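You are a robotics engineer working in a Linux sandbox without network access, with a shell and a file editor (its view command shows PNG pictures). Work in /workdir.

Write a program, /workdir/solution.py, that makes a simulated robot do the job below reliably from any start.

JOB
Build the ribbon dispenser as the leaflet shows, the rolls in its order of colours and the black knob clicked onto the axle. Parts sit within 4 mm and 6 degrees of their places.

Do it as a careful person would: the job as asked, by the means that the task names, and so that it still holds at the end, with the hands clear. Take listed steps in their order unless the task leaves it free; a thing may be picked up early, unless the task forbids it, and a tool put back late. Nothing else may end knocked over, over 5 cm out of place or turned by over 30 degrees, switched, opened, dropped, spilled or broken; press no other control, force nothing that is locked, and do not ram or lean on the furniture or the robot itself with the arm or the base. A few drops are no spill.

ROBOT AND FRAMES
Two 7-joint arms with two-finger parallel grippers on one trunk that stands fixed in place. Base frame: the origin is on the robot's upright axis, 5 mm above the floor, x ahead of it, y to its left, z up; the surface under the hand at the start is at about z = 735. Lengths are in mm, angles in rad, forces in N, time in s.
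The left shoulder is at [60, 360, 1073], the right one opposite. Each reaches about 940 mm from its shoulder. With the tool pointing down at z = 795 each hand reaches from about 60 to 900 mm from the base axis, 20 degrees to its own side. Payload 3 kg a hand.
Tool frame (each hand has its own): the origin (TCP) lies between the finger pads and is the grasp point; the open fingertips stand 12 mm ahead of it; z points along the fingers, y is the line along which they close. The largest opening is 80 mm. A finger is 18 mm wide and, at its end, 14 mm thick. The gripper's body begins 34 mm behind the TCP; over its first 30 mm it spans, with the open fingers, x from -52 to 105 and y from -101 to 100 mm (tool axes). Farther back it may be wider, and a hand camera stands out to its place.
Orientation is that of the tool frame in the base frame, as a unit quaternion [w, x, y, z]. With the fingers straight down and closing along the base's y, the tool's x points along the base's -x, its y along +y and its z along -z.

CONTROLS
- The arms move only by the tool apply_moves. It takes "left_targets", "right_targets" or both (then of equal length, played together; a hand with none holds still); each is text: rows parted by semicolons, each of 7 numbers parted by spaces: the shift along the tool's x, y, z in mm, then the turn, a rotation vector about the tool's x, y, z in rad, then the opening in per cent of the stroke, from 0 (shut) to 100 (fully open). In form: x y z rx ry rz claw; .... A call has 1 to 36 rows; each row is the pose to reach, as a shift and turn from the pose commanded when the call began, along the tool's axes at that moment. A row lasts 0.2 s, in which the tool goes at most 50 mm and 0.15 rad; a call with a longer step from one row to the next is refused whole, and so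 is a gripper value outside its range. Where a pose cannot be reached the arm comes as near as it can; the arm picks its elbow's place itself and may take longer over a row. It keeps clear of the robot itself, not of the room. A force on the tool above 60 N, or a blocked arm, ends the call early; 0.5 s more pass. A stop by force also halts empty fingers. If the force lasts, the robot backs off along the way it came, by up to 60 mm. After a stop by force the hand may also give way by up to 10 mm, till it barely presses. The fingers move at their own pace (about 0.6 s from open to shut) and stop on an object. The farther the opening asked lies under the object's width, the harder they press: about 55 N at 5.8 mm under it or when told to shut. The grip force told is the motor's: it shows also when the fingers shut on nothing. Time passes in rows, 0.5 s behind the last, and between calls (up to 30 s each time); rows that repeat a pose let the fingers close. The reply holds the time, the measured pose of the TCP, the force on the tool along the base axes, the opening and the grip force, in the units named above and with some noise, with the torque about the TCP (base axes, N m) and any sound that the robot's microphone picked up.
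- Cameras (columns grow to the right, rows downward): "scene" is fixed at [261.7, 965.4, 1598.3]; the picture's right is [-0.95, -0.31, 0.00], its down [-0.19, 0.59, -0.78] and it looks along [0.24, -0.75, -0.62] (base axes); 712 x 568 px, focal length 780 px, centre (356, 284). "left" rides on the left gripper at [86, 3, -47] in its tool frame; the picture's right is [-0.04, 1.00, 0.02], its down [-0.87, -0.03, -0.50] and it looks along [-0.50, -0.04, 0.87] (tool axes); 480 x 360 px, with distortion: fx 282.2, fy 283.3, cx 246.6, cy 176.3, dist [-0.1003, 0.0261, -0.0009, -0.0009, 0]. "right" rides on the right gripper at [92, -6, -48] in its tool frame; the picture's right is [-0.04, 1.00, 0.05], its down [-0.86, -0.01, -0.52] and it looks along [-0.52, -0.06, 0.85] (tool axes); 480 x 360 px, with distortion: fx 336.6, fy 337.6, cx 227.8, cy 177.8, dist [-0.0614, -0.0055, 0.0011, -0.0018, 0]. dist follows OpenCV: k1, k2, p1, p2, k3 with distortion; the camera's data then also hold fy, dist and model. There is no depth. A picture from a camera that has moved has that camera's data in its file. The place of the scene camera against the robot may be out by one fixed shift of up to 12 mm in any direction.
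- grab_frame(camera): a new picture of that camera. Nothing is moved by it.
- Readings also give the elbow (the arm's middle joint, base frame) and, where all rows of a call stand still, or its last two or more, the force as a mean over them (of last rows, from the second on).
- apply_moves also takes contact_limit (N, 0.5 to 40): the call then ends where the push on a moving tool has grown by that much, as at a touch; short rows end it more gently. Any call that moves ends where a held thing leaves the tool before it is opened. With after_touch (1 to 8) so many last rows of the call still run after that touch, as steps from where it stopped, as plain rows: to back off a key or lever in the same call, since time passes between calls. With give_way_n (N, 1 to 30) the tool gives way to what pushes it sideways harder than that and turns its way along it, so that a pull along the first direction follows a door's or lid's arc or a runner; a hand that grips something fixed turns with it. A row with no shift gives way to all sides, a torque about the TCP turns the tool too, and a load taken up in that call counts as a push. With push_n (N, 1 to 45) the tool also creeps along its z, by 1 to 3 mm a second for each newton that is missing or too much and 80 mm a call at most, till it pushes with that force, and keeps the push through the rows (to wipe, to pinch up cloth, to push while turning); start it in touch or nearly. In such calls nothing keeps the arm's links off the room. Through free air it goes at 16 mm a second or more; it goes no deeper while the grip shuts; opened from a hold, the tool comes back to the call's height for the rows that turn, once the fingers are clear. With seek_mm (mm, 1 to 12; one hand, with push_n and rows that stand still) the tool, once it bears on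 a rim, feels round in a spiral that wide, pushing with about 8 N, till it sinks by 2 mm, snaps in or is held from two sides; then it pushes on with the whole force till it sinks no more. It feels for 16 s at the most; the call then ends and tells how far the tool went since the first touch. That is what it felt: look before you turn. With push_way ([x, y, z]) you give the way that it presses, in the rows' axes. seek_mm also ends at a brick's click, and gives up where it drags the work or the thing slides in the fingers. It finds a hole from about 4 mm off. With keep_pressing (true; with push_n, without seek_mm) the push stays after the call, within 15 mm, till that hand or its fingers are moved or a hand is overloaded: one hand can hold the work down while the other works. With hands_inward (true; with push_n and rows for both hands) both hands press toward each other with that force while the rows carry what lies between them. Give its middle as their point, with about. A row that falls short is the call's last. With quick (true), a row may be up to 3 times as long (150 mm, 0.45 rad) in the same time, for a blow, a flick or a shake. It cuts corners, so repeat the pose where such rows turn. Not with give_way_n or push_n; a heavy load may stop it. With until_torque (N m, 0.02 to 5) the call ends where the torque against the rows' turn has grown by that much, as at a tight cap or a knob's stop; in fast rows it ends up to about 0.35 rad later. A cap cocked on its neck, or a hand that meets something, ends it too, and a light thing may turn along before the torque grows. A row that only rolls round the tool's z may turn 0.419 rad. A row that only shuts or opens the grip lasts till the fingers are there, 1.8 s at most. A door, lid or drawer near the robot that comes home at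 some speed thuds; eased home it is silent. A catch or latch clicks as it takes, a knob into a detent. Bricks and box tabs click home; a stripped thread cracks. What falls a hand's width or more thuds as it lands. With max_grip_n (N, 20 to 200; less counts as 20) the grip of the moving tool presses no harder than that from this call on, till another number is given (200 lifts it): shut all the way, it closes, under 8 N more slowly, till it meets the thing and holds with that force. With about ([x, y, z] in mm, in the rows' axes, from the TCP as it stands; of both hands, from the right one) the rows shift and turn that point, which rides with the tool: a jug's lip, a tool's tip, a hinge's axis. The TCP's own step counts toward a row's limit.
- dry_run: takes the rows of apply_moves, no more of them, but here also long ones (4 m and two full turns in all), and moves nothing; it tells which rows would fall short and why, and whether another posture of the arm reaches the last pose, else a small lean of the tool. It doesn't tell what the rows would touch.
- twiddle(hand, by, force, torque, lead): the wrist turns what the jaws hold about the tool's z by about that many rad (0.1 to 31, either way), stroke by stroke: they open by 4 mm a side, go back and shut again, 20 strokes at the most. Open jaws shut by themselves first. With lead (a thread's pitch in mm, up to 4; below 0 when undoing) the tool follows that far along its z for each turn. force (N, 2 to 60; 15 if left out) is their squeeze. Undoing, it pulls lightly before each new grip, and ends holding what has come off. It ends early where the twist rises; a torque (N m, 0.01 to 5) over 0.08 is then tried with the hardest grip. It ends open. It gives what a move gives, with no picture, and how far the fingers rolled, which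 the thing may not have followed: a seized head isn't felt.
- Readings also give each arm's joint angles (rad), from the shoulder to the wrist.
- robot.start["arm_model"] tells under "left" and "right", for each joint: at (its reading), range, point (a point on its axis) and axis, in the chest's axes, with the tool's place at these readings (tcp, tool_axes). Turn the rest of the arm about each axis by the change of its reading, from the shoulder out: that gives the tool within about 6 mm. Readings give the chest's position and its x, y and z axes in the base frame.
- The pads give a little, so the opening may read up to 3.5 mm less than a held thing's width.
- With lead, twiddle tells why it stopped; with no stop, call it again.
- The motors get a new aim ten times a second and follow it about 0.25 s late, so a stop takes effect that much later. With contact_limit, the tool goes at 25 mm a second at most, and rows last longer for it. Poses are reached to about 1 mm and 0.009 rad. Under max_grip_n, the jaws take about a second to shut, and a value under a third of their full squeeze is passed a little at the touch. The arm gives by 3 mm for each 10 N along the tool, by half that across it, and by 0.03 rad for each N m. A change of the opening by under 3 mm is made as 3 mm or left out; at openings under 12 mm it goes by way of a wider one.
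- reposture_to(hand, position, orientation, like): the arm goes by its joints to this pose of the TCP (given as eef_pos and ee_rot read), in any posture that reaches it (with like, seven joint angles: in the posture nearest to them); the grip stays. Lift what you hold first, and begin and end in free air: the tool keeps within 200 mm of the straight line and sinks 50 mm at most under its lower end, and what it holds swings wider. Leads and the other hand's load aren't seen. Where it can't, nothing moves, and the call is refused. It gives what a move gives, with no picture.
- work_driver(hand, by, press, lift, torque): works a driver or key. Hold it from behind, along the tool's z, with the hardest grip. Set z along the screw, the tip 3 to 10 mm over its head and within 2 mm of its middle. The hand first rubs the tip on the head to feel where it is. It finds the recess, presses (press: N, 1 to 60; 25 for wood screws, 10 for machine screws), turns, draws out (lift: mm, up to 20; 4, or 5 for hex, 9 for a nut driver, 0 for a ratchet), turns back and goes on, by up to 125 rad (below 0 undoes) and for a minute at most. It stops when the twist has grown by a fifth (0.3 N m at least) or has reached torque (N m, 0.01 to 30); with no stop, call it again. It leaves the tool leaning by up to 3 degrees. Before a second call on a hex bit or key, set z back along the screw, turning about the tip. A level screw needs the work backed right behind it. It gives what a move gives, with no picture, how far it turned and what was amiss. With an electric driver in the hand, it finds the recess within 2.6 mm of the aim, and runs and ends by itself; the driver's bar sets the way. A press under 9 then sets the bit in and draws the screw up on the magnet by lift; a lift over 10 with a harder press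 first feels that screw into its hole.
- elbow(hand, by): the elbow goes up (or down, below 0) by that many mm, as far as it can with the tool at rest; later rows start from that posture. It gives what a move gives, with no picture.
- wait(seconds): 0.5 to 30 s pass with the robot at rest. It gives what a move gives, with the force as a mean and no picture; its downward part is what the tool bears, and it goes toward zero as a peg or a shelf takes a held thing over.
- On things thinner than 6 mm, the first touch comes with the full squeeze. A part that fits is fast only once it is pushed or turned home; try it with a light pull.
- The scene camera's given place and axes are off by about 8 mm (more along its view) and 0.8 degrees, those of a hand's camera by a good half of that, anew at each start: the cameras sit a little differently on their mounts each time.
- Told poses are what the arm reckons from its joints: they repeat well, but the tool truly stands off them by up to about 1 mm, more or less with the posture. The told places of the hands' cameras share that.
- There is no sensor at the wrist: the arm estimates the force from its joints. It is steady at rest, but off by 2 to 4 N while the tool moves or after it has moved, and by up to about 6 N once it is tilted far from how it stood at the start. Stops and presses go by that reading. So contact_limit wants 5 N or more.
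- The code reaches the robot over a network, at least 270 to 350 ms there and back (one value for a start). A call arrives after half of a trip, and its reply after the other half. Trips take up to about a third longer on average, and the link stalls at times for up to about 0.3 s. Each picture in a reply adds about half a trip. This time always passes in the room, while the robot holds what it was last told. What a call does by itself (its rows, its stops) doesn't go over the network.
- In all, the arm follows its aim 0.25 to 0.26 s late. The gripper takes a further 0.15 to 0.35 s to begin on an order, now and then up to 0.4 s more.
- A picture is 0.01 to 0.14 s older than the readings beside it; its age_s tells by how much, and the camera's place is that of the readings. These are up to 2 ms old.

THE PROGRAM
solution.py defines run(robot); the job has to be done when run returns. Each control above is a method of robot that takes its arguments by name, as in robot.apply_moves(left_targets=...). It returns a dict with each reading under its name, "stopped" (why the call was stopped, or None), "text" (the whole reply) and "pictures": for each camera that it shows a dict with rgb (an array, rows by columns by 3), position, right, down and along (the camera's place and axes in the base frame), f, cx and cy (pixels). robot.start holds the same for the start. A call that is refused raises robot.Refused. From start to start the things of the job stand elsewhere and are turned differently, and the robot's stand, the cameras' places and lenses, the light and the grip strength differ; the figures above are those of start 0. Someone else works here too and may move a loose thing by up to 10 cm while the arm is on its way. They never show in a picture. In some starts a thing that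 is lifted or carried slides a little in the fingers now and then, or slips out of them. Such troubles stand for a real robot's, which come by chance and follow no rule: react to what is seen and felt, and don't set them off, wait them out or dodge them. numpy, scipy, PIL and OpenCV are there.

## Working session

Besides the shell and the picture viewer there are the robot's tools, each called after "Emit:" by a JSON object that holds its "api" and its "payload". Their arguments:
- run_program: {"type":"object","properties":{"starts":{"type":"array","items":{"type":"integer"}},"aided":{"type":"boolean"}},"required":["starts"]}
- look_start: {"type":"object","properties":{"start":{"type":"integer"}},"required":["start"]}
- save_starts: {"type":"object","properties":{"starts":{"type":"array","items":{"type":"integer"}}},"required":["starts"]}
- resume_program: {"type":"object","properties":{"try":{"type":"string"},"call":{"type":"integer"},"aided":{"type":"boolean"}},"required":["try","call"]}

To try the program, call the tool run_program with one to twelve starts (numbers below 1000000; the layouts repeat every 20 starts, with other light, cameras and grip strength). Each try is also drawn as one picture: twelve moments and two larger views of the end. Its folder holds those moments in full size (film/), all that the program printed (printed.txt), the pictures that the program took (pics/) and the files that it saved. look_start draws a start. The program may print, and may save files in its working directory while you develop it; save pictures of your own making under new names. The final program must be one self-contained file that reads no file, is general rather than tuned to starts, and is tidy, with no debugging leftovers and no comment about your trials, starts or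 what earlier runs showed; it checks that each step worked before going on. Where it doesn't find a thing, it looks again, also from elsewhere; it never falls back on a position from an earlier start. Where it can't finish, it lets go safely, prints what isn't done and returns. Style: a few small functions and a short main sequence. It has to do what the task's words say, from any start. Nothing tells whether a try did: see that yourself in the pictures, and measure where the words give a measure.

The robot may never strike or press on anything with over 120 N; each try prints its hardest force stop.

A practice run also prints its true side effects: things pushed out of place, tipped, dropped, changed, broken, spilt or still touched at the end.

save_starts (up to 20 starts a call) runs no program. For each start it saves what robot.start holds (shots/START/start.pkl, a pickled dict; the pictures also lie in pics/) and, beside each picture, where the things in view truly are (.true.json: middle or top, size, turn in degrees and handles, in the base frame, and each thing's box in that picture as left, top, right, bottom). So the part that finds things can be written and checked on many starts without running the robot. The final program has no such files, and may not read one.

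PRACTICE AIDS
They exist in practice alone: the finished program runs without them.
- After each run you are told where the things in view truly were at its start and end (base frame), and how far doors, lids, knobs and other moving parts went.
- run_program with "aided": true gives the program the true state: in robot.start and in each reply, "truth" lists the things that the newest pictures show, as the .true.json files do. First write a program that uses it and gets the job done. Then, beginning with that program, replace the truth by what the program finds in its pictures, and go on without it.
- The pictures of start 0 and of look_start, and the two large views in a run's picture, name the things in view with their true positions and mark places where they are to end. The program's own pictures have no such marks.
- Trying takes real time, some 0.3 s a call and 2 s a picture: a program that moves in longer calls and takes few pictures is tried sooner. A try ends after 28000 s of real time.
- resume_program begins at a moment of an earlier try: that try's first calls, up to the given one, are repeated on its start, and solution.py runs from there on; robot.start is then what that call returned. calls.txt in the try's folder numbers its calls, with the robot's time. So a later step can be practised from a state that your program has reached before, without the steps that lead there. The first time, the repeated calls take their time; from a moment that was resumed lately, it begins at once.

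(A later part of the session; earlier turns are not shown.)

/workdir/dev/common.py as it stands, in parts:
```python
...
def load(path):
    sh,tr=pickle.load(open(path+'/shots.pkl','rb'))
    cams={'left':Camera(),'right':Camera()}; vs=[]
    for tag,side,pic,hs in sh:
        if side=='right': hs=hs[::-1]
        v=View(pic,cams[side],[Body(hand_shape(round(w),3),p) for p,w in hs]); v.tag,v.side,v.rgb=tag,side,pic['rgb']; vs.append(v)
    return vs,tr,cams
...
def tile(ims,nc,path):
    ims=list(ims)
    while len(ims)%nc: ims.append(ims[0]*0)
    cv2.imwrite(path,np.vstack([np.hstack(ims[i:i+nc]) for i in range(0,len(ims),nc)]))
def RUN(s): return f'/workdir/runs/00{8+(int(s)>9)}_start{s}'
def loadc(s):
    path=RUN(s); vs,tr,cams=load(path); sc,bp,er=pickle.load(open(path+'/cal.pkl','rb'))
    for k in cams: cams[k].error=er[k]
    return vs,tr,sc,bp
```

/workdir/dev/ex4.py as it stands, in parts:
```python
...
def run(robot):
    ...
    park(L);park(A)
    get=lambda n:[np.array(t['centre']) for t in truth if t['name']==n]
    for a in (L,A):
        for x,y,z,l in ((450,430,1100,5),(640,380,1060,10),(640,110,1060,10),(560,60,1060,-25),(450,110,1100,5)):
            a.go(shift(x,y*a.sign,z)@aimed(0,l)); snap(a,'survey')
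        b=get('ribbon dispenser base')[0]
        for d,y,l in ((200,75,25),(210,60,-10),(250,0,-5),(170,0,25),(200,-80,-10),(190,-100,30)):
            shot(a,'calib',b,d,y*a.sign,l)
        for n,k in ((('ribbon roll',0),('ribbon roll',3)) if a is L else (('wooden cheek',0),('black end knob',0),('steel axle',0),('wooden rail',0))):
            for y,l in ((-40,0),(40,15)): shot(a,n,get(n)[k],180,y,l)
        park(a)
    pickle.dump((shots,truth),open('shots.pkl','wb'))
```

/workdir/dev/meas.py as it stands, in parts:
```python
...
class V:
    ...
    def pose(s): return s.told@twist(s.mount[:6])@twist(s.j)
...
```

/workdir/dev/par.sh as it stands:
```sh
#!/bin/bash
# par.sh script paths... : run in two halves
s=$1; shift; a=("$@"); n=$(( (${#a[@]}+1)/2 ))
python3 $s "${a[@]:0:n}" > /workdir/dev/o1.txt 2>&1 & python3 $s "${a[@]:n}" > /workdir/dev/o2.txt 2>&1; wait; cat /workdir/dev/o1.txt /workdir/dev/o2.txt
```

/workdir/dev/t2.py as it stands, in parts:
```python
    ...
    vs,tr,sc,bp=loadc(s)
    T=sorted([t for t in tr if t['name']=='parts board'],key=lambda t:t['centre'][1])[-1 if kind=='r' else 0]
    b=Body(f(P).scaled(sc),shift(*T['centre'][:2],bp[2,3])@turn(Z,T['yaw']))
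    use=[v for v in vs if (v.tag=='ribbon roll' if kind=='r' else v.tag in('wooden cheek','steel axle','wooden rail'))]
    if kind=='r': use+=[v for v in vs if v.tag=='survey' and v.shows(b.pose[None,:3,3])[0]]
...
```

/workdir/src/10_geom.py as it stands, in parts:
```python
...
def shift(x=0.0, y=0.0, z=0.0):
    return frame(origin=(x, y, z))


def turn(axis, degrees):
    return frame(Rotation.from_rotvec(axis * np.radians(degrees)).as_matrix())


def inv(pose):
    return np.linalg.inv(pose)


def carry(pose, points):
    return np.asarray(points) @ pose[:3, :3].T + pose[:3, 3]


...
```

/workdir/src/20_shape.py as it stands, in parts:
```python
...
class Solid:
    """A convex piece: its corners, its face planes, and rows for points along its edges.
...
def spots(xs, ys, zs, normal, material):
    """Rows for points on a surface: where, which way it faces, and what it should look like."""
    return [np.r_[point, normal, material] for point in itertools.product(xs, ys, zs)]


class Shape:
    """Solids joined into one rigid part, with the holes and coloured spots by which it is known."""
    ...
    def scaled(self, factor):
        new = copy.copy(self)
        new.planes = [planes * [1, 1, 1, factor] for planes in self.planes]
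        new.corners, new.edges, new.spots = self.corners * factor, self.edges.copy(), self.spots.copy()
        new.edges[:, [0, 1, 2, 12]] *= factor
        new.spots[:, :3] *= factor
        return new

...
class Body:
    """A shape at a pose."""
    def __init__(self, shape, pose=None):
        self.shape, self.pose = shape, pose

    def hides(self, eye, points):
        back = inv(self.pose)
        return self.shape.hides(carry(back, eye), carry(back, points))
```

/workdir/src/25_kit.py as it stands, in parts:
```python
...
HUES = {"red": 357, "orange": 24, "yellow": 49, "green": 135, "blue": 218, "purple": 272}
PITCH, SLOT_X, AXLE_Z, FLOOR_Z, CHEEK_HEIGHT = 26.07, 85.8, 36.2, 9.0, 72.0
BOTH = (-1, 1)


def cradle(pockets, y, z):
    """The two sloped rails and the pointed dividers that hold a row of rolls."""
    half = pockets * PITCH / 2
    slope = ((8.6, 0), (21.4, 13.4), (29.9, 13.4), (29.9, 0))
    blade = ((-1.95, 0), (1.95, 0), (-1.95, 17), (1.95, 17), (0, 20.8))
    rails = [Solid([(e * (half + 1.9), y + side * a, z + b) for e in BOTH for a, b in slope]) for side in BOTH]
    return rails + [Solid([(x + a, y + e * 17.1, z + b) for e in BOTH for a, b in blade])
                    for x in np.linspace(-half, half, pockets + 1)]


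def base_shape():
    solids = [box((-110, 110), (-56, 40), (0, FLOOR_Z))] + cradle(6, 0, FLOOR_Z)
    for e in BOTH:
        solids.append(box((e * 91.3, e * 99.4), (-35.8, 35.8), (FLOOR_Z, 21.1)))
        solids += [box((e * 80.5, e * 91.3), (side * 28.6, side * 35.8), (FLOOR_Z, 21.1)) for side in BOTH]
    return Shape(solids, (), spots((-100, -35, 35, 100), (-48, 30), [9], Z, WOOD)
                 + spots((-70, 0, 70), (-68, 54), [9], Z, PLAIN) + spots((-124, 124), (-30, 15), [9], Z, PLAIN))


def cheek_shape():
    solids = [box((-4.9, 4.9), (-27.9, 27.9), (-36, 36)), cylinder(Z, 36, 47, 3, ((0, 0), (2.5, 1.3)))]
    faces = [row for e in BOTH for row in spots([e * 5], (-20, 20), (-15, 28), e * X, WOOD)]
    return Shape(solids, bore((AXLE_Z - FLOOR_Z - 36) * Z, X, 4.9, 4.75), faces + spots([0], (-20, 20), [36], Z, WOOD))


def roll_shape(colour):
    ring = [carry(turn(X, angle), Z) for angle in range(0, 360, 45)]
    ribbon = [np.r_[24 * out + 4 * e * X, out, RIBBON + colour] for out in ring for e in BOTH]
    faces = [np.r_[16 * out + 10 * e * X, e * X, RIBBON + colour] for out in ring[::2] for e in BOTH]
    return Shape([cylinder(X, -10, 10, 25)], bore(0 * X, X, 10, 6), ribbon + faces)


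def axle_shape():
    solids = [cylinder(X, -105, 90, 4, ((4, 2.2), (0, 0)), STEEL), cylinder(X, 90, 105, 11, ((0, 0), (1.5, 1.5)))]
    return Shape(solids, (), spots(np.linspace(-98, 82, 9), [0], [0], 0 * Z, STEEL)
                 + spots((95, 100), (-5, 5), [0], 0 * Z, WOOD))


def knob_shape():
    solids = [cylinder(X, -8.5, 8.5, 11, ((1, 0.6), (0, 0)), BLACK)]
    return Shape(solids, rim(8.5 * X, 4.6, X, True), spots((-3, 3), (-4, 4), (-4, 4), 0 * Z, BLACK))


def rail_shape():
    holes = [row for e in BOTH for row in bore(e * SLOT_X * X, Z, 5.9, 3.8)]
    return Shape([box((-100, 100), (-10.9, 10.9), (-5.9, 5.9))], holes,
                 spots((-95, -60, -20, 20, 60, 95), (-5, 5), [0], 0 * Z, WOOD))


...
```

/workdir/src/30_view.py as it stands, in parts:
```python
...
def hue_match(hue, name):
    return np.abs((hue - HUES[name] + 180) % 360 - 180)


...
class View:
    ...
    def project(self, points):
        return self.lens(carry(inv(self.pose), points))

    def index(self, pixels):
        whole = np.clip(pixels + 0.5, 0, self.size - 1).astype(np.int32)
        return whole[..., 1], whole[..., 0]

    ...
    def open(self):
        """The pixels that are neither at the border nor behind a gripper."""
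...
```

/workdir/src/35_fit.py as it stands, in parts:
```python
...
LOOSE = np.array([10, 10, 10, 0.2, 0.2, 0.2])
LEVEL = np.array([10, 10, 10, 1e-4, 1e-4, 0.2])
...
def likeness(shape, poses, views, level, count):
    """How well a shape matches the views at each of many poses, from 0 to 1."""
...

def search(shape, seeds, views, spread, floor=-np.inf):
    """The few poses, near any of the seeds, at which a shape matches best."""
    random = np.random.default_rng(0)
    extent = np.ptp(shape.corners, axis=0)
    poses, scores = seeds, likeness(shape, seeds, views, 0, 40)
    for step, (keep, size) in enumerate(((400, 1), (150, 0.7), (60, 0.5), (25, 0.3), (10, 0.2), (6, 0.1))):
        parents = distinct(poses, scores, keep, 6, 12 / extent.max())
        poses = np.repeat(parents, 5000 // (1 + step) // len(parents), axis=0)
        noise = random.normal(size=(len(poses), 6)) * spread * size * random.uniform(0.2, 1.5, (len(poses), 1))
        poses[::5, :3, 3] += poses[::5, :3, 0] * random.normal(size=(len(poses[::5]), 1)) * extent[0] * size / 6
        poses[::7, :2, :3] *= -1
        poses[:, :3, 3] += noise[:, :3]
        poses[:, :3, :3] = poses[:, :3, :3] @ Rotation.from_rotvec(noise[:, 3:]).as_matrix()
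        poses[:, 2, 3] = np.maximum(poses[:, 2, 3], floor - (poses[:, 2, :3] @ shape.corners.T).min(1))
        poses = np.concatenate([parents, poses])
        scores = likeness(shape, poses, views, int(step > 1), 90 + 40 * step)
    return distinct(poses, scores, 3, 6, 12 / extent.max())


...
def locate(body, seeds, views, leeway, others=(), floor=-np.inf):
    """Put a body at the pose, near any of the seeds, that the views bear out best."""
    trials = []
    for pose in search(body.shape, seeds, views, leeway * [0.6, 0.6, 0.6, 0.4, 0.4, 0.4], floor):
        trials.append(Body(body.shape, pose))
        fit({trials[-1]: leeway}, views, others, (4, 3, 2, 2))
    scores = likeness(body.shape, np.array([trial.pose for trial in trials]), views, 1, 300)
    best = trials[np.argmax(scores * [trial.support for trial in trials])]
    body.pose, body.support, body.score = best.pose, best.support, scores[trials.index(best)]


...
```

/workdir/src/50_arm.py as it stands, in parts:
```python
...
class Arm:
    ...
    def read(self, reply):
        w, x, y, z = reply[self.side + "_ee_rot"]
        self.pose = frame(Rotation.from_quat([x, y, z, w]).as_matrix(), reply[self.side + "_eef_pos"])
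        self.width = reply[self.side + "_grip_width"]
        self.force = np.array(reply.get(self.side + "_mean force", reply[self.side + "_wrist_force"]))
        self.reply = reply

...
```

View /workdir/dev/p.png

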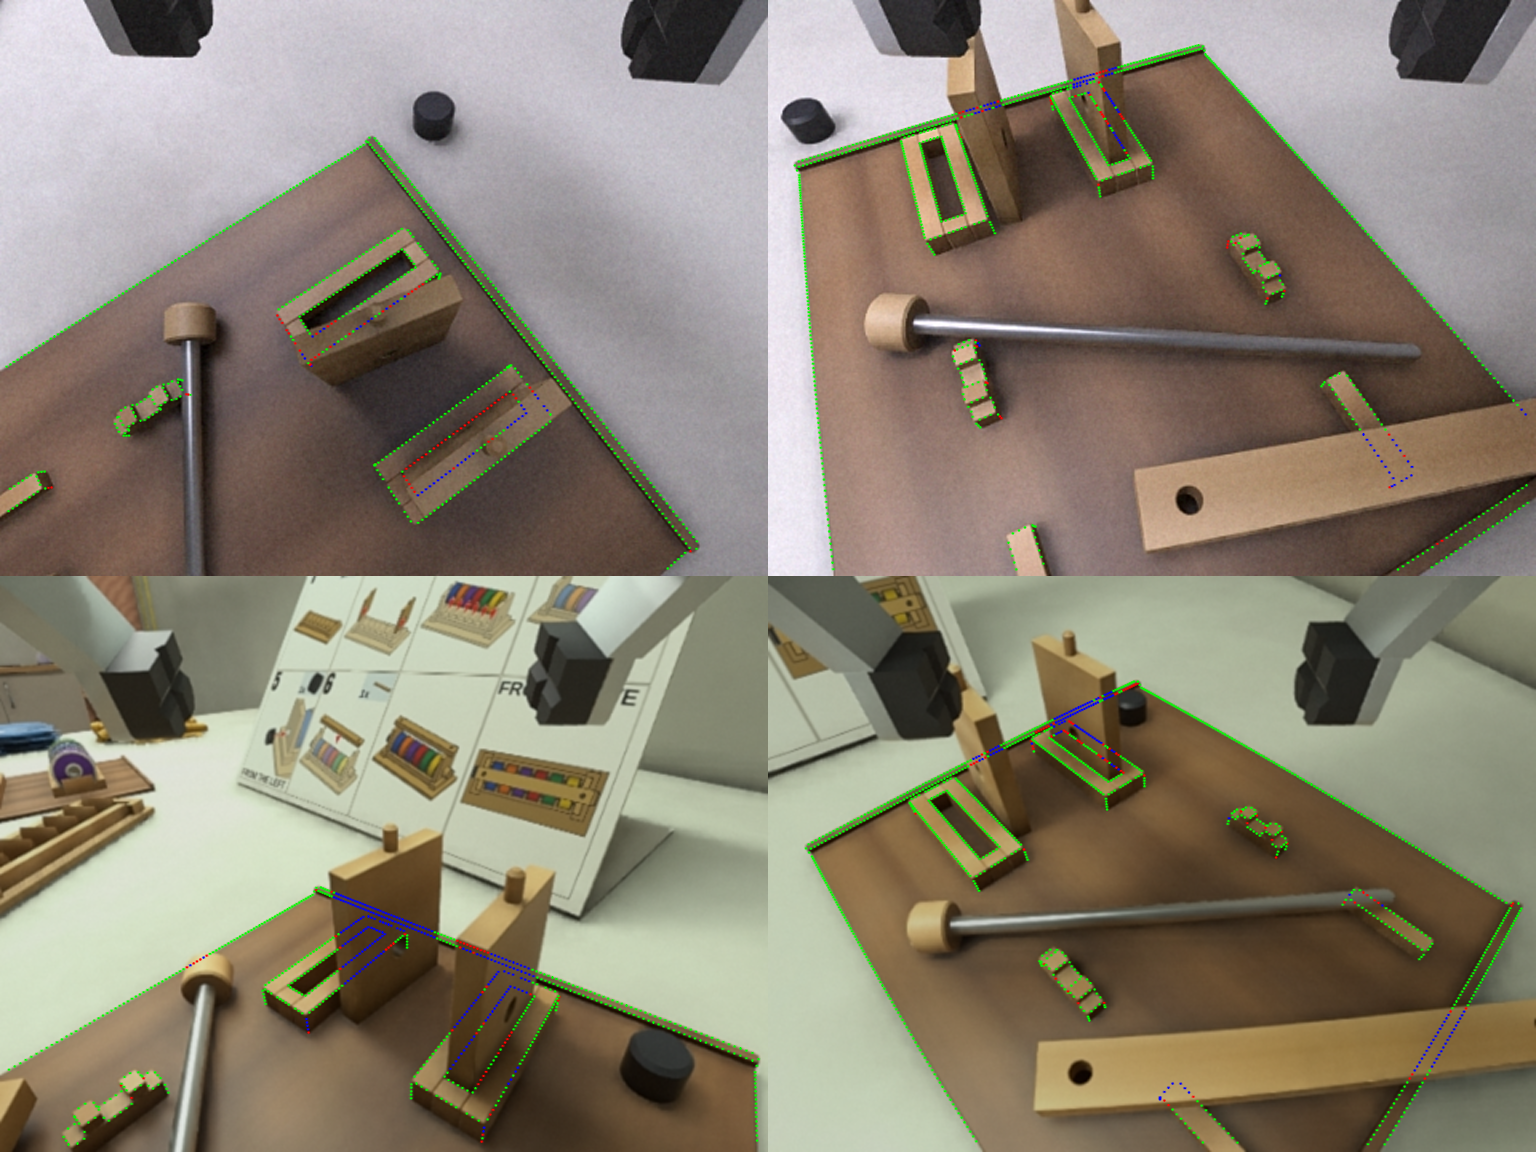

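View /workdir/dev/r.png

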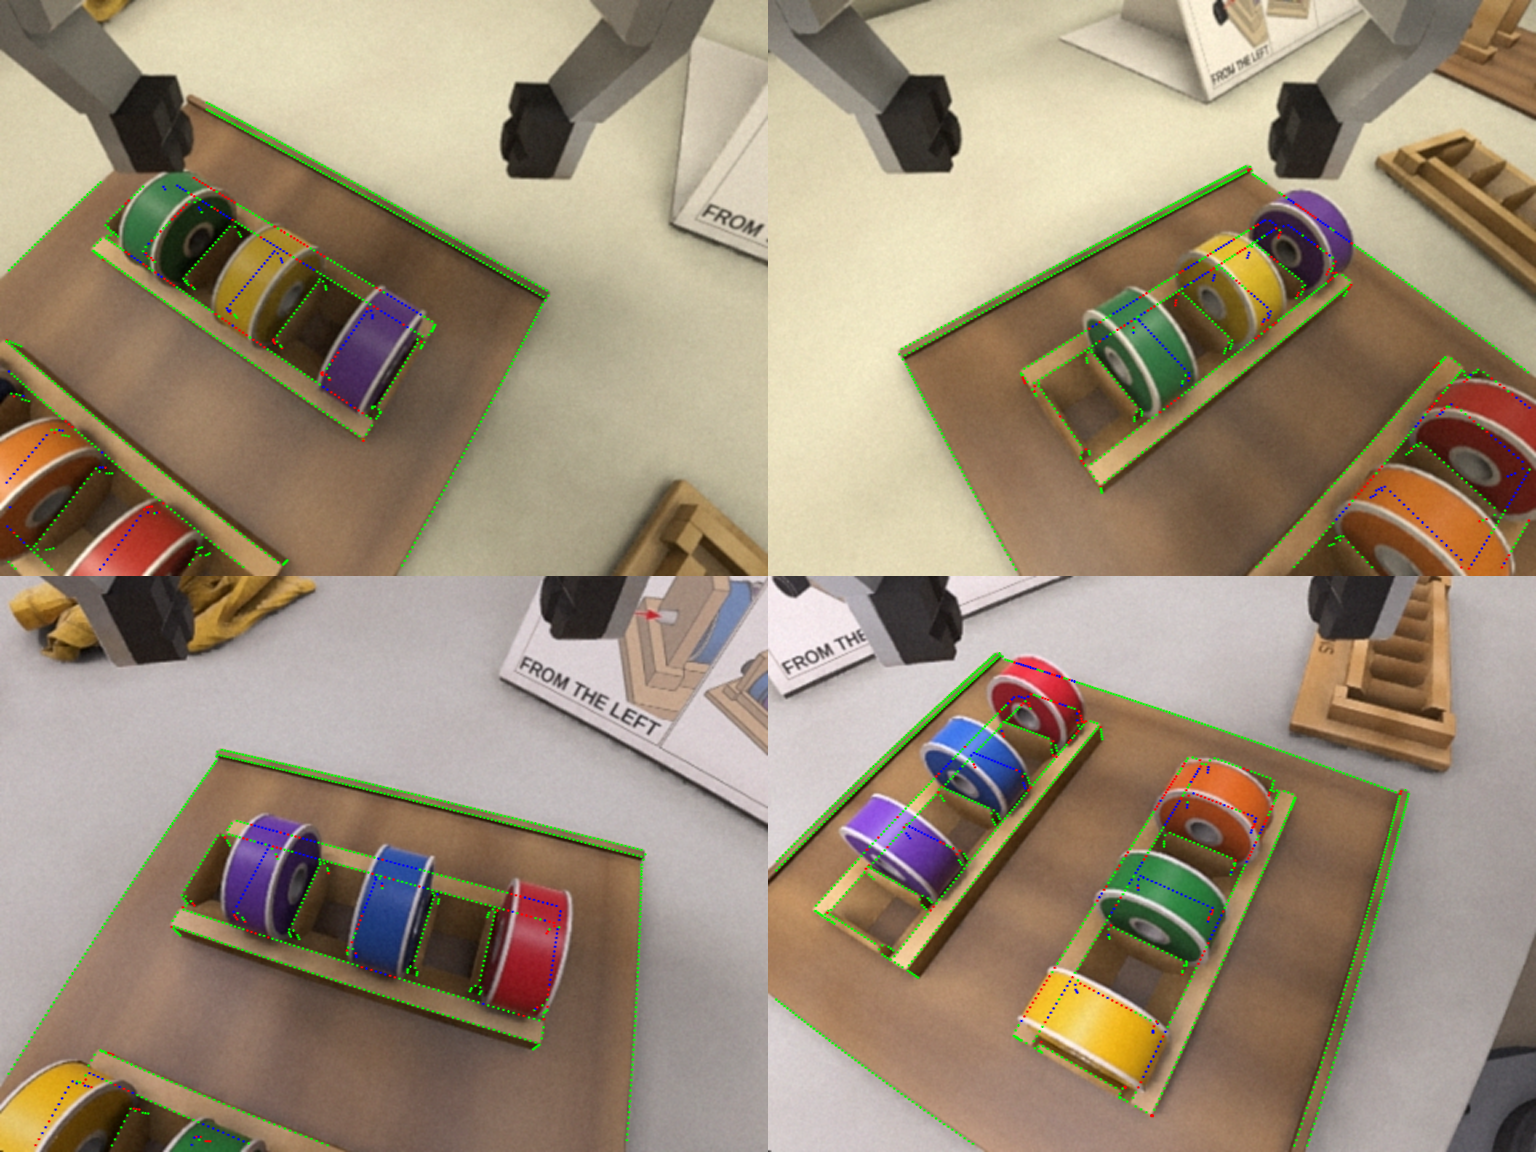

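```bash
cd /workdir && python3 - <<'EOF'
s=open('src/25_kit.py').read()
s=s.replace('''def cheek_shape():''','''def board_shape(fittings):
    lips = [box((-120, 120), (e * 136, e * 140.2), (BOARD_Z, 9.1)) for e in BOTH]
    return Shape([box((-120, 120), (-140.2, 140.2), (0, BOARD_Z))] + lips + fittings, (),
                 spots((-105, 105), (-120, 0, 120), [BOARD_Z], Z, WOOD) + spots((-140, 140), (-100, 100), [0], Z, PLAIN))


def roll_board_shape():
    return board_shape(cradle(60.2, BOARD_Z) + cradle(-55, BOARD_Z))


def parts_board_shape():
    fittings = []
    for e in BOTH:
        for x in (-49.8, 30.2):
            fittings += [box((x + e * 5.5, x + e * 14), (49, 121.5), (BOARD_Z, 17.5)),
                         box((x - 5.5, x + 5.5), (85.2 + e * 28.6, 85.2 + e * 36.2), (BOARD_Z, 17.5))]
        for ys, top in (((-115.5, -75.5), 13.7), ((-36, -4), 14.5), ((-31, -24.7), 19.6), ((-15.3, -9), 19.6)):
            fittings.append(box((e * 56, e * 64), ys, (BOARD_Z, top)))
    return board_shape(fittings)


def leaflet_shape():
    sheet = Solid(carry(SHEET, box((-210, 210), (0, 297), (-2, 0)).corners))
    prints = [(-148, 192, WOOD), (125, 53, WOOD), (180, 53, WOOD), (152, 72, WOOD), (45, 55, WOOD), (-164, 64, BLACK),
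              (50, 25, PLAIN), (150, 25, PLAIN), (-150, 235, PLAIN), (50, 128, PLAIN), (150, 285, PLAIN)]
    return Shape([sheet], (), [np.r_[carry(SHEET, (u, v, 0)), SHEET[:3, 2], look] for u, v, look in prints])


def cheek_shape():''')
s=s.replace('def cradle(pockets, y, z):','def cradle(y, z):').replace('half = pockets * PITCH / 2','half = 3 * PITCH').replace('pockets + 1','7').replace('cradle(6, 0, FLOOR_Z)','cradle(0, FLOOR_Z)')
s=s.replace('''PITCH, SLOT_X, AXLE_Z, FLOOR_Z, CHEEK_HEIGHT = 26.07, 85.8, 36.2, 9.0, 72.0
''','''PITCH, SLOT_X, AXLE_Z, FLOOR_Z, BOARD_Z, CHEEK_HEIGHT = 26.07, 85.8, 36.2, 9.0, 5.4, 72.0
SHEET = shift(y=-96.5) @ turn(X, 63)
''')
open('src/25_kit.py','w').write(s)
EOF
cat > dev/t3.py <<'EOF'
exec(open('/workdir/dev/common.py').read())
def scatter(n,lo,hi):
    r=np.random.default_rng(1).uniform(lo,hi,(n,4)); P=np.tile(np.eye(4),(n,1,1)); P[:,:3,3]=r[:,:3]; P[:,:3,:3]=Rotation.from_euler('z',r[:,3],degrees=True).as_matrix(); return P
ims=[]
for s in sys.argv[1:]:
    vs,tr,sc,bp=loadc(s); z=bp[2,3]
    sv=[v for v in vs if v.tag=='survey']; t0=time.time()
    b=Body(leaflet_shape()); b.holder=1; locate(b,scatter(20000,(750,-350,z,-125),(1200,350,z,-55)),[sv[3],sv[8]],LEVEL*[1,1,.1,100,1,1]); p0=b.pose
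    fit({b:LOOSE},[sv[i] for i in (2,3,4,7,8,9)])
    T=[t for t in tr if 'leaflet' in t['name']]
    print(s,round(time.time()-t0,1),round(b.support,2),round(b.score,2),p0[:3,3]-z*Z,b.pose[:3,3]-z*Z,Rotation.from_matrix(b.pose[:3,:3]).as_euler('xyz',degrees=True),[(t['centre'],t['yaw']) for t in T])
    g=np.mgrid[-220:220,307:-10:-1].T; P=carry(b.pose@SHEET,np.dstack([g,0*g[...,0]]))
    ims.append(cv2.remap(np.ascontiguousarray(sv[8].rgb[...,::-1]),np.float32(sv[8].project(P)),None,cv2.INTER_CUBIC))
tile(ims,4,f'dev/l{sys.argv[1]}.png')
EOF
dev/par.sh dev/t3.py {0..19}
```

```text
0 2.5 0.96 0.72 [935.98  36.37   2.03] [935.73  36.07   1.72] [ -1.52  -0.08 -89.72] [([935.0, 36.0, 867.0], -90.0)]
1 2.0 0.97 0.61 [933.82 -33.59   2.23] [933.46 -32.99   1.7 ] [ -1.98   0.12 -84.35] [([932.0, -33.0, 864.0], -85.0)]
2 2.0 0.99 0.72 [1036.08   57.84    2.36] [1036.19   57.7     2.53] [  -1.43    0.11 -101.47] [([1035.0, 58.0, 882.0], -101.0)]
3 1.9 0.98 0.65 [ 981.42 -112.96    2.09] [ 979.68 -112.57    1.78] [ -2.3    0.24 -85.71] [([980.0, -113.0, 863.0], -86.0)]
4 1.9 0.97 0.55 [1014.93  -68.76    1.84] [1013.86  -68.19    1.74] [ -1.99   0.25 -86.09] [([1014.0, -68.0, 882.0], -86.0)]
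5 2.0 0.96 0.69 [936.24 128.69   1.57] [935.71 128.11   0.89] [ -2.15  -0.28 -80.85] [([935.0, 129.0, 871.0], -80.0)]
6 2.2 0.97 0.67 [902.66  64.     2.07] [901.48  63.59   1.4 ] [  -2.48   -0.33 -103.93] [([902.0, 65.0, 869.0], -104.0)]
7 2.0 0.98 0.64 [1025.45  -55.53    0.99] [1025.49  -55.58    0.67] [ -1.8   -0.12 -88.08] [([1024.0, -55.0, 874.0], -88.0)]
8 1.9 0.98 0.66 [969.82  21.54   1.56] [968.74  21.74   1.53] [ -1.65  -0.05 -90.47] [([967.0, 22.0, 880.0], -90.0)]
9 1.9 0.97 0.7 [1007.89  -89.52    1.84] [1007.69  -89.88    2.19] [  -1.29    0.05 -104.4 ] [([1006.0, -90.0, 864.0], -104.0)]
10 2.4 0.98 0.73 [1023.73   10.68    2.33] [1022.77   10.76    2.76] [  -1.44   -0.05 -107.42] [([1022.0, 11.0, 867.0], -107.0)]
11 2.0 0.95 0.65 [1037.13 -223.86    2.37] [1036.26 -223.02    3.17] [ -2.73   0.36 -83.55] [([1040.0, -225.0, 878.0], -84.0)]
12 1.9 0.97 0.69 [940.32  66.99   2.11] [940.02  67.12   1.92] [  -1.51   -0.11 -100.4 ] [([939.0, 67.0, 866.0], -100.0)]
13 2.0 0.97 0.61 [1006.      5.41    1.1 ] [1005.4     5.8     1.14] [ -1.66   0.02 -83.78] [([1005.0, 6.0, 877.0], -84.0)]
14 1.9 0.96 0.68 [1074.29 -101.19    0.99] [1073.37 -100.73    1.04] [ -2.1    0.14 -87.73] [([1073.0, -101.0, 875.0], -88.0)]
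15 2.0 0.95 0.65 [939.16 -59.71   2.46] [939.42 -59.83   2.07] [ -1.32   0.   -84.77] [([937.0, -60.0, 882.0], -85.0)]
16 2.1 0.91 0.6 [918.1  -56.03   2.24] [918.11 -55.46   1.87] [ -1.77   0.19 -80.59] [([918.0, -56.0, 863.0], -81.0)]
17 2.1 0.97 0.69 [959.57 -22.15   1.89] [958.32 -22.54   1.69] [ -1.63   0.09 -88.68] [([957.0, -22.0, 864.0], -89.0)]
18 2.0 0.91 0.63 [1078.51 -103.39    1.84] [1077.93 -104.41    3.05] [ -2.19   0.09 -78.24] [([1080.0, -104.0, 864.0], -79.0)]
19 1.9 0.96 0.6 [1082.53   86.28    1.54] [1081.63   86.65    1.48] [ -1.55  -0.15 -82.99] [([1080.0, 87.0, 878.0], -83.0)]
```

View /workdir/dev/l10.png

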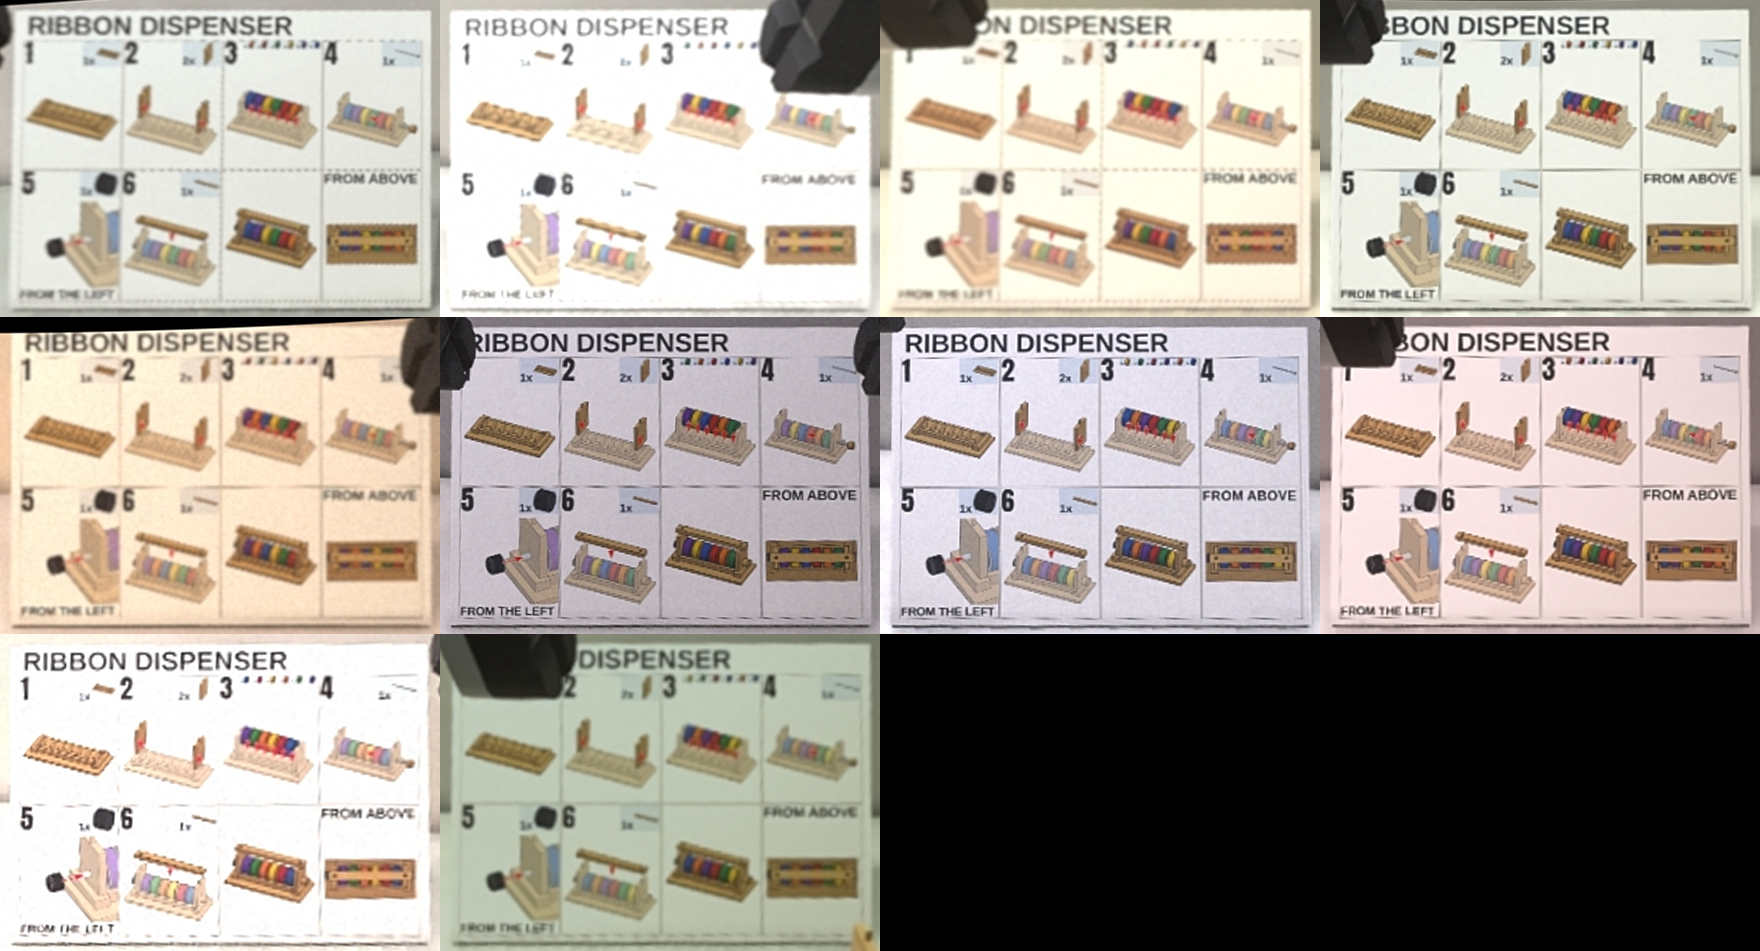

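```bash
cd /workdir && sed -i 's/SHEET = shift(y=-96.5) @ turn(X, 63)/SHEET = shift(y=-96, z=4.7) @ turn(X, 61.2)/' src/25_kit.py && python3 - <<'EOF'
s=open('dev/t3.py').read()
s=s[:s.index('    g=np.mgrid')]+'''    g=np.mgrid[0:210:.25,250:30:-.25].T; P=carry(b.pose@SHEET,np.dstack([g,0*g[...,0]]))
    for i in (3,8): ims.append(cv2.remap(np.float32(sv[i].rgb/sv[i].camera.grey),np.float32(sv[i].project(P)),None,cv2.INTER_CUBIC).astype(np.float16))
    pickle.dump(b.pose,open(RUN(s)+'/leaf.pkl','wb'))
np.save(f'/tmp/l{sys.argv[1]}.npy',ims)
'''
open('dev/t3.py','w').write(s)
EOF
dev/par.sh dev/t3.py {0..19} | cut -c1-100 | awk 'NR%4==0' && python3 - <<'EOF'
import numpy as np,cv2
a=np.float32(np.concatenate([np.load('/tmp/l0.npy'),np.load('/tmp/l10.npy')]))
a/=np.median(a[:,::8,::8].reshape(len(a),-1,3),axis=1)[:,None,None]
m=np.median(a,0); c=a/(a.sum(3,keepdims=True)+.1); sd=np.linalg.norm(c-np.median(c,0),axis=3).mean(0)
im=np.hstack([m[...,::-1]*220,np.dstack([sd/sd.max()*255]*3)]).clip(0,255).astype(np.uint8).copy()
for u,v in [(28,214),(37,211),(45,209),(54,207),(63,205),(71,203),(29,83),(38,80),(47,77),(56,75),(65,73),(72,71)]+[(u,v) for u in (126,136,146,157,168,179) for v in (80,65)]:
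    for o in (0,840): cv2.circle(im,(u*4+o,(250-v)*4),2,(0,0,255),-1)
cv2.imwrite('dev/a.png',im)
EOF
```

```text
3 2.3 0.98 0.64 [ 980.74 -113.02    0.5 ] [ 979.21 -112.6     0.12] [ -0.5    0.24 -85.71] [([980.0,
7 2.2 0.98 0.57 [1024.93  -55.68    0.28] [1025.03  -55.6    -1.  ] [ -0.    -0.12 -88.08] [([1024.0
11 2.3 0.95 0.65 [1036.91 -224.05    0.97] [1035.78 -223.06    1.51] [ -0.93   0.36 -83.55] [([1040.
15 2.3 0.95 0.65 [938.12 -59.85   1.1 ] [938.98 -59.87   0.4 ] [  0.48   0.   -84.77] [([937.0, -60.
19 2.2 0.96 0.59 [1081.13   86.16    0.37] [1081.19   86.59   -0.19] [  0.25  -0.15 -82.99] [([1080.
```

View /workdir/dev/a.png

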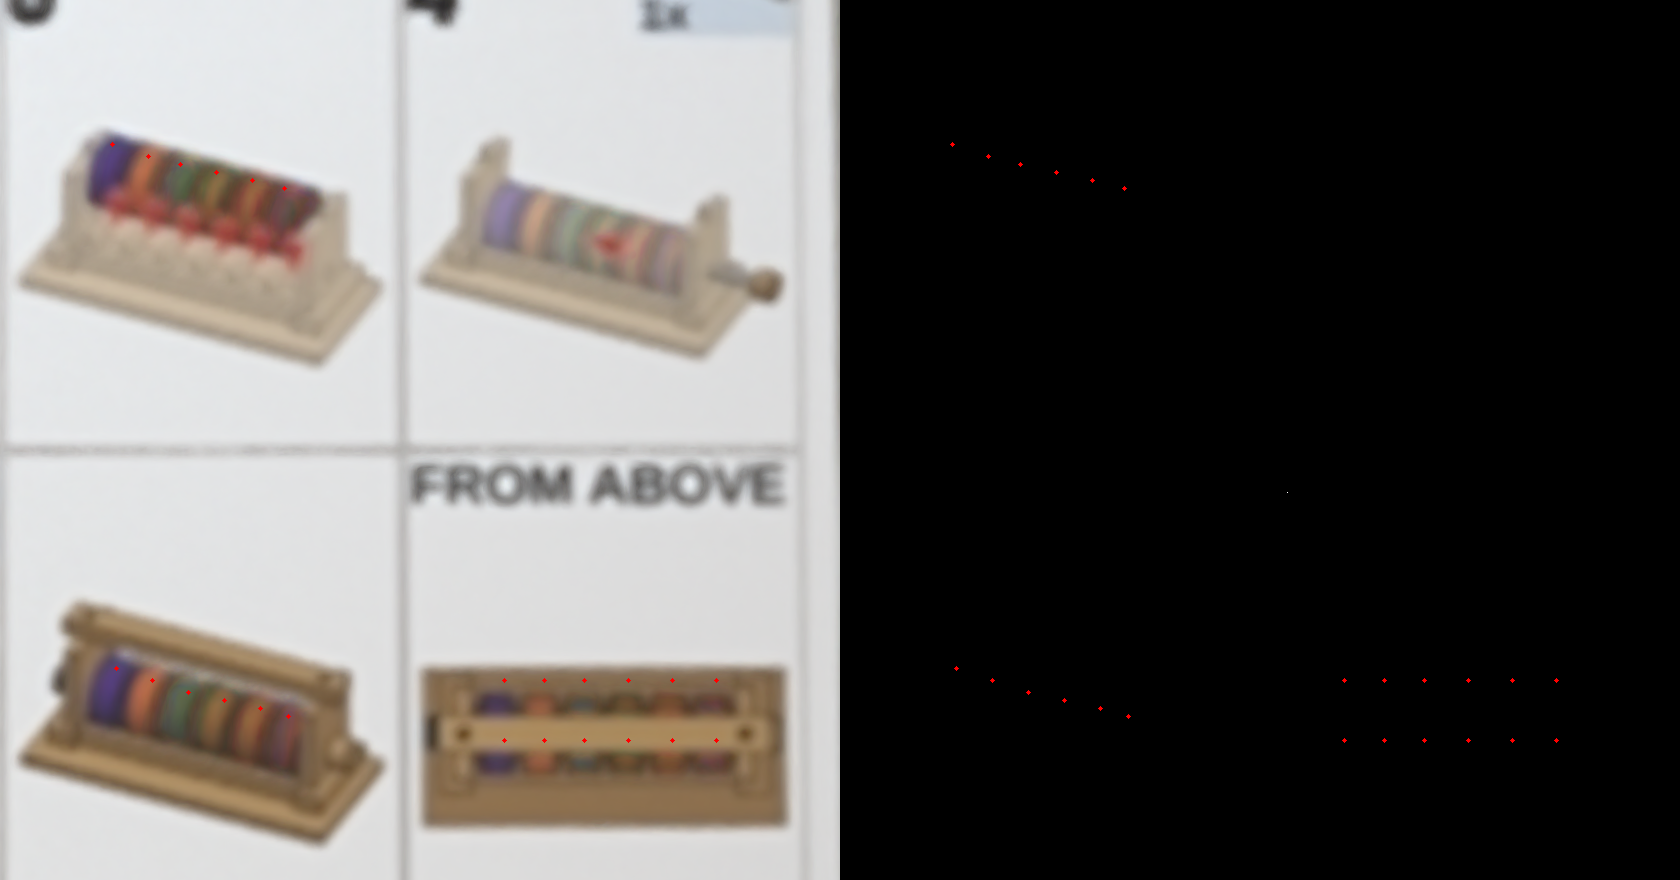

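```bash
cd /workdir && cat > dev/t4.py <<'EOF'
exec(open('/workdir/dev/common.py').read())
PR=np.array([np.linspace(a,b,6) for a,b in (((26.5,208.5,0),(70.8,198.7,0)),((26.5,77.5,0),(71,66.5,0)),((124,73.7,0),(178.3,73.7,0)),((124,59.2,0),(178.3,59.2,0)))])
perms=np.array(list(itertools.permutations(range(6)))); H=[]
for s in range(20):
    vs,tr,sc,bp=loadc(s); pose=pickle.load(open(RUN(s)+'/leaf.pkl','rb')); out=[]
    for v in [v for v in vs if v.tag=='survey'][3::5]:
        col=cv2.remap(v.image,np.float32(v.project(carry(pose@SHEET,PR))),None,cv2.INTER_LINEAR)
        hsv=cv2.cvtColor(col,cv2.COLOR_RGB2HSV); hue=hsv[...,0]
        cost=np.array([np.minimum(hue_match(hue,n),60).mean(0) for n in HUES])
        c=cost[perms,range(6)].sum(1); o=np.argsort(c); out.append((''.join(list(HUES)[i][0] for i in perms[o[0]]),int(c[o[0]]),int(c[o[1]]-c[o[0]])))
        H.append(hue[:,np.argsort(perms[o[0]])])
    print(s,out)
H=(np.array(H)+40)%360-40; print(np.median(H,0),H.std(0))
EOF
python3 dev/t4.py
```

```text
0 [('poygrb', 100, 30), ('poygrb', 76, 32)]
1 [('bpygro', 104, 28), ('bpygro', 107, 29)]
2 [('pobygr', 102, 28), ('pobygr', 154, 17)]
3 [('pobgyr', 131, 9), ('pobgyr', 93, 25)]
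4 [('pobgyr', 112, 17), ('pobgyr', 76, 27)]
5 [('poygrb', 101, 29), ('poygrb', 55, 35)]
6 [('pgoyrb', 87, 30), ('pgoyrb', 83, 27)]
7 [('poygrb', 149, 18), ('poygrb', 113, 27)]
8 [('pygrob', 111, 22), ('pygrob', 80, 26)]
9 [('pygrob', 119, 22), ('pygrob', 138, 11)]
10 [('bpygro', 118, 24), ('bpygro', 118, 24)]
11 [('pybrog', 147, 25), ('pybrog', 134, 29)]
12 [('pygrob', 96, 27), ('pygrob', 159, 9)]
13 [('bpygro', 96, 31), ('bpygro', 103, 28)]
14 [('pobygr', 138, 20), ('pobygr', 141, 19)]
15 [('pybrog', 68, 29), ('pybrog', 47, 34)]
16 [('boprgy', 68, 34), ('boprgy', 49, 39)]
17 [('bpygro', 87, 33), ('bpygro', 82, 34)]
18 [('byogrp', 182, 0), ('pgoyrb', 165, 12)]
19 [('boprgy', 130, 26), ('boprgy', 155, 21)]
[[ -0.08  19.74  44.69 116.51 229.54 267.89]
 [  0.29  19.7   44.26 122.3  227.97 267.43]
 [ 12.5   23.79  40.81  76.17 244.91  13.4 ]
 [ 11.74  23.44  40.95  75.75 241.79  15.14]] [[  6.47   4.23   4.45  22.17   7.27  10.5 ]
 [  7.19   3.77   3.73  21.     7.43   9.99]
 [  5.56   3.43   3.57  17.6  110.04 159.04]
 [  5.41   3.4    3.68  17.89 109.87 158.53]]
```

```bash
cd /workdir && python3 - <<'EOF'
s=open('src/35_fit.py').read()
s=s.replace('def search(shape, seeds, views, spread, floor=-np.inf):','def search(shape, seeds, views, spread, others, floor):')
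s=s.replace('''        scores = likeness(shape, poses, views, int(step > 1), 90 + 40 * step)
''','''        for other in others:
            poses = poses[other.depth(poses[:, :3, 3]) < 0]
        scores = likeness(shape, poses, views, int(step > 1), 90 + 40 * step)
''').replace('0.4, 0.4, 0.4], floor):','0.4, 0.4, 0.4], others, floor):')
open('src/35_fit.py','w').write(s)
s=open('src/20_shape.py').read()
s=s.replace('''        self.shape, self.pose = shape, pose

''','''        self.shape, self.pose = shape, pose

    def depth(self, points):
        return self.shape.depth(carry(inv(self.pose), points))

''')
open('src/20_shape.py','w').write(s)
EOF
cat > dev/t5.py <<'EOF'
exec(open('/workdir/dev/common.py').read())
I=np.eye(4)
def scatter(shape,rests,centre,radius,heights,n):
    r=np.random.default_rng(1); P=np.array(rests)[r.integers(len(rests),size=n)]
    P[:,:3,:3]=Rotation.from_euler('z',r.uniform(0,360,n),degrees=True).as_matrix()@P[:,:3,:3]
    P[:,:2,3]=centre[:2]+r.uniform(-1,1,(n,2))*radius
    P[:,2,3]=centre[2]+r.choice(heights,n)-(P[:,2,:3]@shape.corners.T).min(1)
    return P
for s in sys.argv[1:]:
    vs,tr,sc,bp=loadc(s); z=bp[2,3]
    sv=[v for v in vs if v.tag=='survey']
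    things=[Body(base_shape().scaled(sc),bp)]; out=f'{s}: '
    def rep(b,name,t0,off=0):
        global out
        e=min((b.pose[:3,3]+off*Z-t['centre'] for t in tr if t['name']==name),key=np.linalg.norm)
        out+=f"{name.split()[-1]} {np.linalg.norm(e):.1f} {b.support:.2f} {b.score:.2f} {time.time()-t0:.0f}s{'  !!!!!!' if np.linalg.norm(e)>3 else ''}| "; things.append(b)
    for sh,y,use,off in ((roll_board_shape(),300,(0,1,2,4),13),(parts_board_shape(),-300,(5,6,7,9),10)):
        t0=time.time(); b=Body(sh.scaled(sc)); locate(b,scatter(b.shape,[I],np.array([680,y,z]),(220,300),[0],30000),[sv[i] for i in use],LEVEL*[1,1,.05,1,1,1]); rep(b,'parts board',t0,off)
    L=[sv[i] for i in (0,1,2,4)]; R=[sv[i] for i in (5,6,7,9)]
    for name,sh,rests,use,board,off in [('ribbon roll',roll_shape(k),[I],L,1,0) for k in range(6)]+[('wooden cheek',cheek_shape(),[I],R,2,5.5)]*2+[('black end knob',knob_shape(),[turn(Y,90)],R,2,0),('wooden rail',rail_shape(),[I],R,2,0),('steel axle',axle_shape(),[I],R,2,0)]:
        t0=time.time(); b=Body(sh.scaled(sc)); locate(b,scatter(b.shape,rests,things[board].pose[:3,3],220,[0,6,6,12],30000),use,LOOSE,things,z-1); rep(b,name,t0,off)
    print(out); pickle.dump([b.pose for b in things],open(RUN(s)+'/things.pkl','wb'))
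EOF
time dev/par.sh dev/t5.py {0..9}
```

```text
0: board 1.3 0.76 0.55 4s| board 2.4 0.79 0.62 3s| roll 3.0 0.77 0.21 3s| roll 3.3 0.77 0.35 2s  !!!!!!| roll 3.3 0.70 0.39 3s  !!!!!!| roll 1.7 0.71 0.30 3s| roll 1.3 0.75 0.35 3s| roll 2.3 0.79 0.39 3s| cheek 0.9 0.90 0.53 2s| cheek 0.8 0.85 0.50 2s| knob 2.2 0.75 0.46 2s| rail 2.7 0.92 0.74 2s| axle 1.4 0.75 0.69 2s| 
1: board 1.8 0.75 0.55 3s| board 0.4 0.81 0.62 3s| roll 3.2 0.79 0.39 2s  !!!!!!| roll 3.3 0.74 0.47 2s  !!!!!!| roll 2.8 0.83 0.38 3s| roll 3.6 0.80 0.35 2s  !!!!!!| roll 2.4 0.83 0.48 2s| roll 2.3 0.80 0.43 2s| cheek 1.4 0.87 0.54 2s| cheek 12.1 0.73 0.43 2s  !!!!!!| knob 2.3 0.76 0.49 2s| rail 1.1 0.87 0.68 2s| axle 1.5 0.71 0.68 3s| 
2: board 1.5 0.82 0.56 3s| board 1.6 0.79 0.60 4s| roll 4.4 0.78 0.41 2s  !!!!!!| roll 2.9 0.84 0.43 2s| roll 3.1 0.65 0.44 2s  !!!!!!| roll 4.4 0.83 0.37 2s  !!!!!!| roll 1.7 0.77 0.47 2s| roll 0.9 0.87 0.44 2s| cheek 0.7 0.83 0.49 3s| cheek 0.7 0.87 0.45 3s| knob 3.2 0.72 0.46 2s  !!!!!!| rail 0.3 0.95 0.61 2s| axle 2.0 0.75 0.71 3s| 
3: board 0.2 0.73 0.48 4s| board 0.9 0.76 0.51 4s| roll 1.4 0.73 0.22 3s| roll 5.9 0.79 0.33 3s  !!!!!!| roll 5.2 0.77 0.24 3s  !!!!!!| roll 2.1 0.80 0.21 3s| roll 1.4 0.81 0.41 3s| roll 2.1 0.80 0.34 3s| cheek 0.5 0.87 0.52 3s| cheek 0.6 0.91 0.47 3s| knob 2.7 0.74 0.59 2s| rail 0.5 0.86 0.70 2s| axle 0.9 0.60 0.64 3s| 
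4: board 2.2 0.77 0.58 4s| board 3.5 0.80 0.66 3s  !!!!!!| roll 3.6 0.85 0.37 3s  !!!!!!| roll 4.9 0.82 0.36 2s  !!!!!!| roll 2.5 0.82 0.40 2s| roll 2.2 0.76 0.34 2s| roll 1.4 0.84 0.50 2s| roll 4.2 0.91 0.46 2s  !!!!!!| cheek 84.0 0.66 0.42 2s  !!!!!!| cheek 0.8 0.90 0.39 2s| knob 2.7 0.77 0.57 2s| rail 0.4 0.99 0.71 2s| axle 3.2 0.80 0.58 2s  !!!!!!| 
5: board 1.2 0.76 0.49 4s| board 1.2 0.82 0.53 3s| roll 3.5 0.79 0.29 2s  !!!!!!| roll 1.6 0.71 0.47 2s| roll 1.7 0.68 0.51 2s| roll 2.6 0.81 0.38 2s| roll 4.3 0.72 0.48 2s  !!!!!!| roll 1.0 0.76 0.46 3s| cheek 0.9 0.88 0.57 2s| cheek 0.9 0.94 0.51 2s| knob 2.9 0.64 0.45 2s| rail 4.2 0.95 0.54 2s  !!!!!!| axle 6.0 0.62 0.59 2s  !!!!!!| 
6: board 1.8 0.66 0.55 3s| board 2.5 0.82 0.56 3s| roll 2.4 0.70 0.37 3s| roll 6.2 0.75 0.48 2s  !!!!!!| roll 6.1 0.68 0.41 2s  !!!!!!| roll 2.8 0.68 0.29 3s| roll 4.5 0.64 0.49 2s  !!!!!!| roll 3.4 0.73 0.34 2s  !!!!!!| cheek 1.1 0.91 0.57 2s| cheek 1.5 0.90 0.56 2s| knob 3.7 0.76 0.68 2s  !!!!!!| rail 0.8 0.93 0.68 2s| axle 3.0 0.85 0.70 3s  !!!!!!| 
7: board 1.6 0.70 0.60 3s| board 2.5 0.80 0.55 3s| roll 2.2 0.76 0.27 3s| roll 6.3 0.75 0.34 2s  !!!!!!| roll 3.8 0.70 0.37 3s  !!!!!!| roll 5.0 0.82 0.29 3s  !!!!!!| roll 2.4 0.80 0.46 3s| roll 1.4 0.77 0.39 3s| cheek 1.6 0.91 0.51 2s| cheek 1.8 0.86 0.51 2s| knob 4.3 0.73 0.55 2s  !!!!!!| rail 0.4 0.96 0.68 2s| axle 4.2 0.67 0.68 3s  !!!!!!| 
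8: board 1.7 0.75 0.58 4s| board 1.0 0.81 0.59 3s| roll 2.3 0.79 0.45 3s| roll 3.5 0.80 0.53 3s  !!!!!!| roll 1.7 0.75 0.53 3s| roll 2.3 0.79 0.39 3s| roll 1.3 0.84 0.49 3s| roll 3.8 0.84 0.51 3s  !!!!!!| cheek 1.6 0.92 0.58 2s| cheek 1.2 0.91 0.53 2s| knob 1.7 0.73 0.53 2s| rail 1.1 0.87 0.75 2s| axle 0.3 0.72 0.66 2s| 
9: board 1.3 0.73 0.52 4s| board 1.1 0.76 0.52 3s| roll 5.7 0.77 0.20 3s  !!!!!!| roll 3.1 0.70 0.22 3s  !!!!!!| roll 3.1 0.68 0.26 2s  !!!!!!| roll 1.4 0.71 0.24 2s| roll 4.5 0.70 0.45 2s  !!!!!!| roll 2.0 0.70 0.38 3s| cheek 1.0 0.89 0.51 3s| cheek 0.8 0.85 0.53 3s| knob 3.6 0.73 0.56 2s  !!!!!!| rail 0.6 0.99 0.76 2s| axle 0.9 0.64 0.70 3s| 
real	2m49.417s
user	4m56.718s
sys	0m35.729s
```

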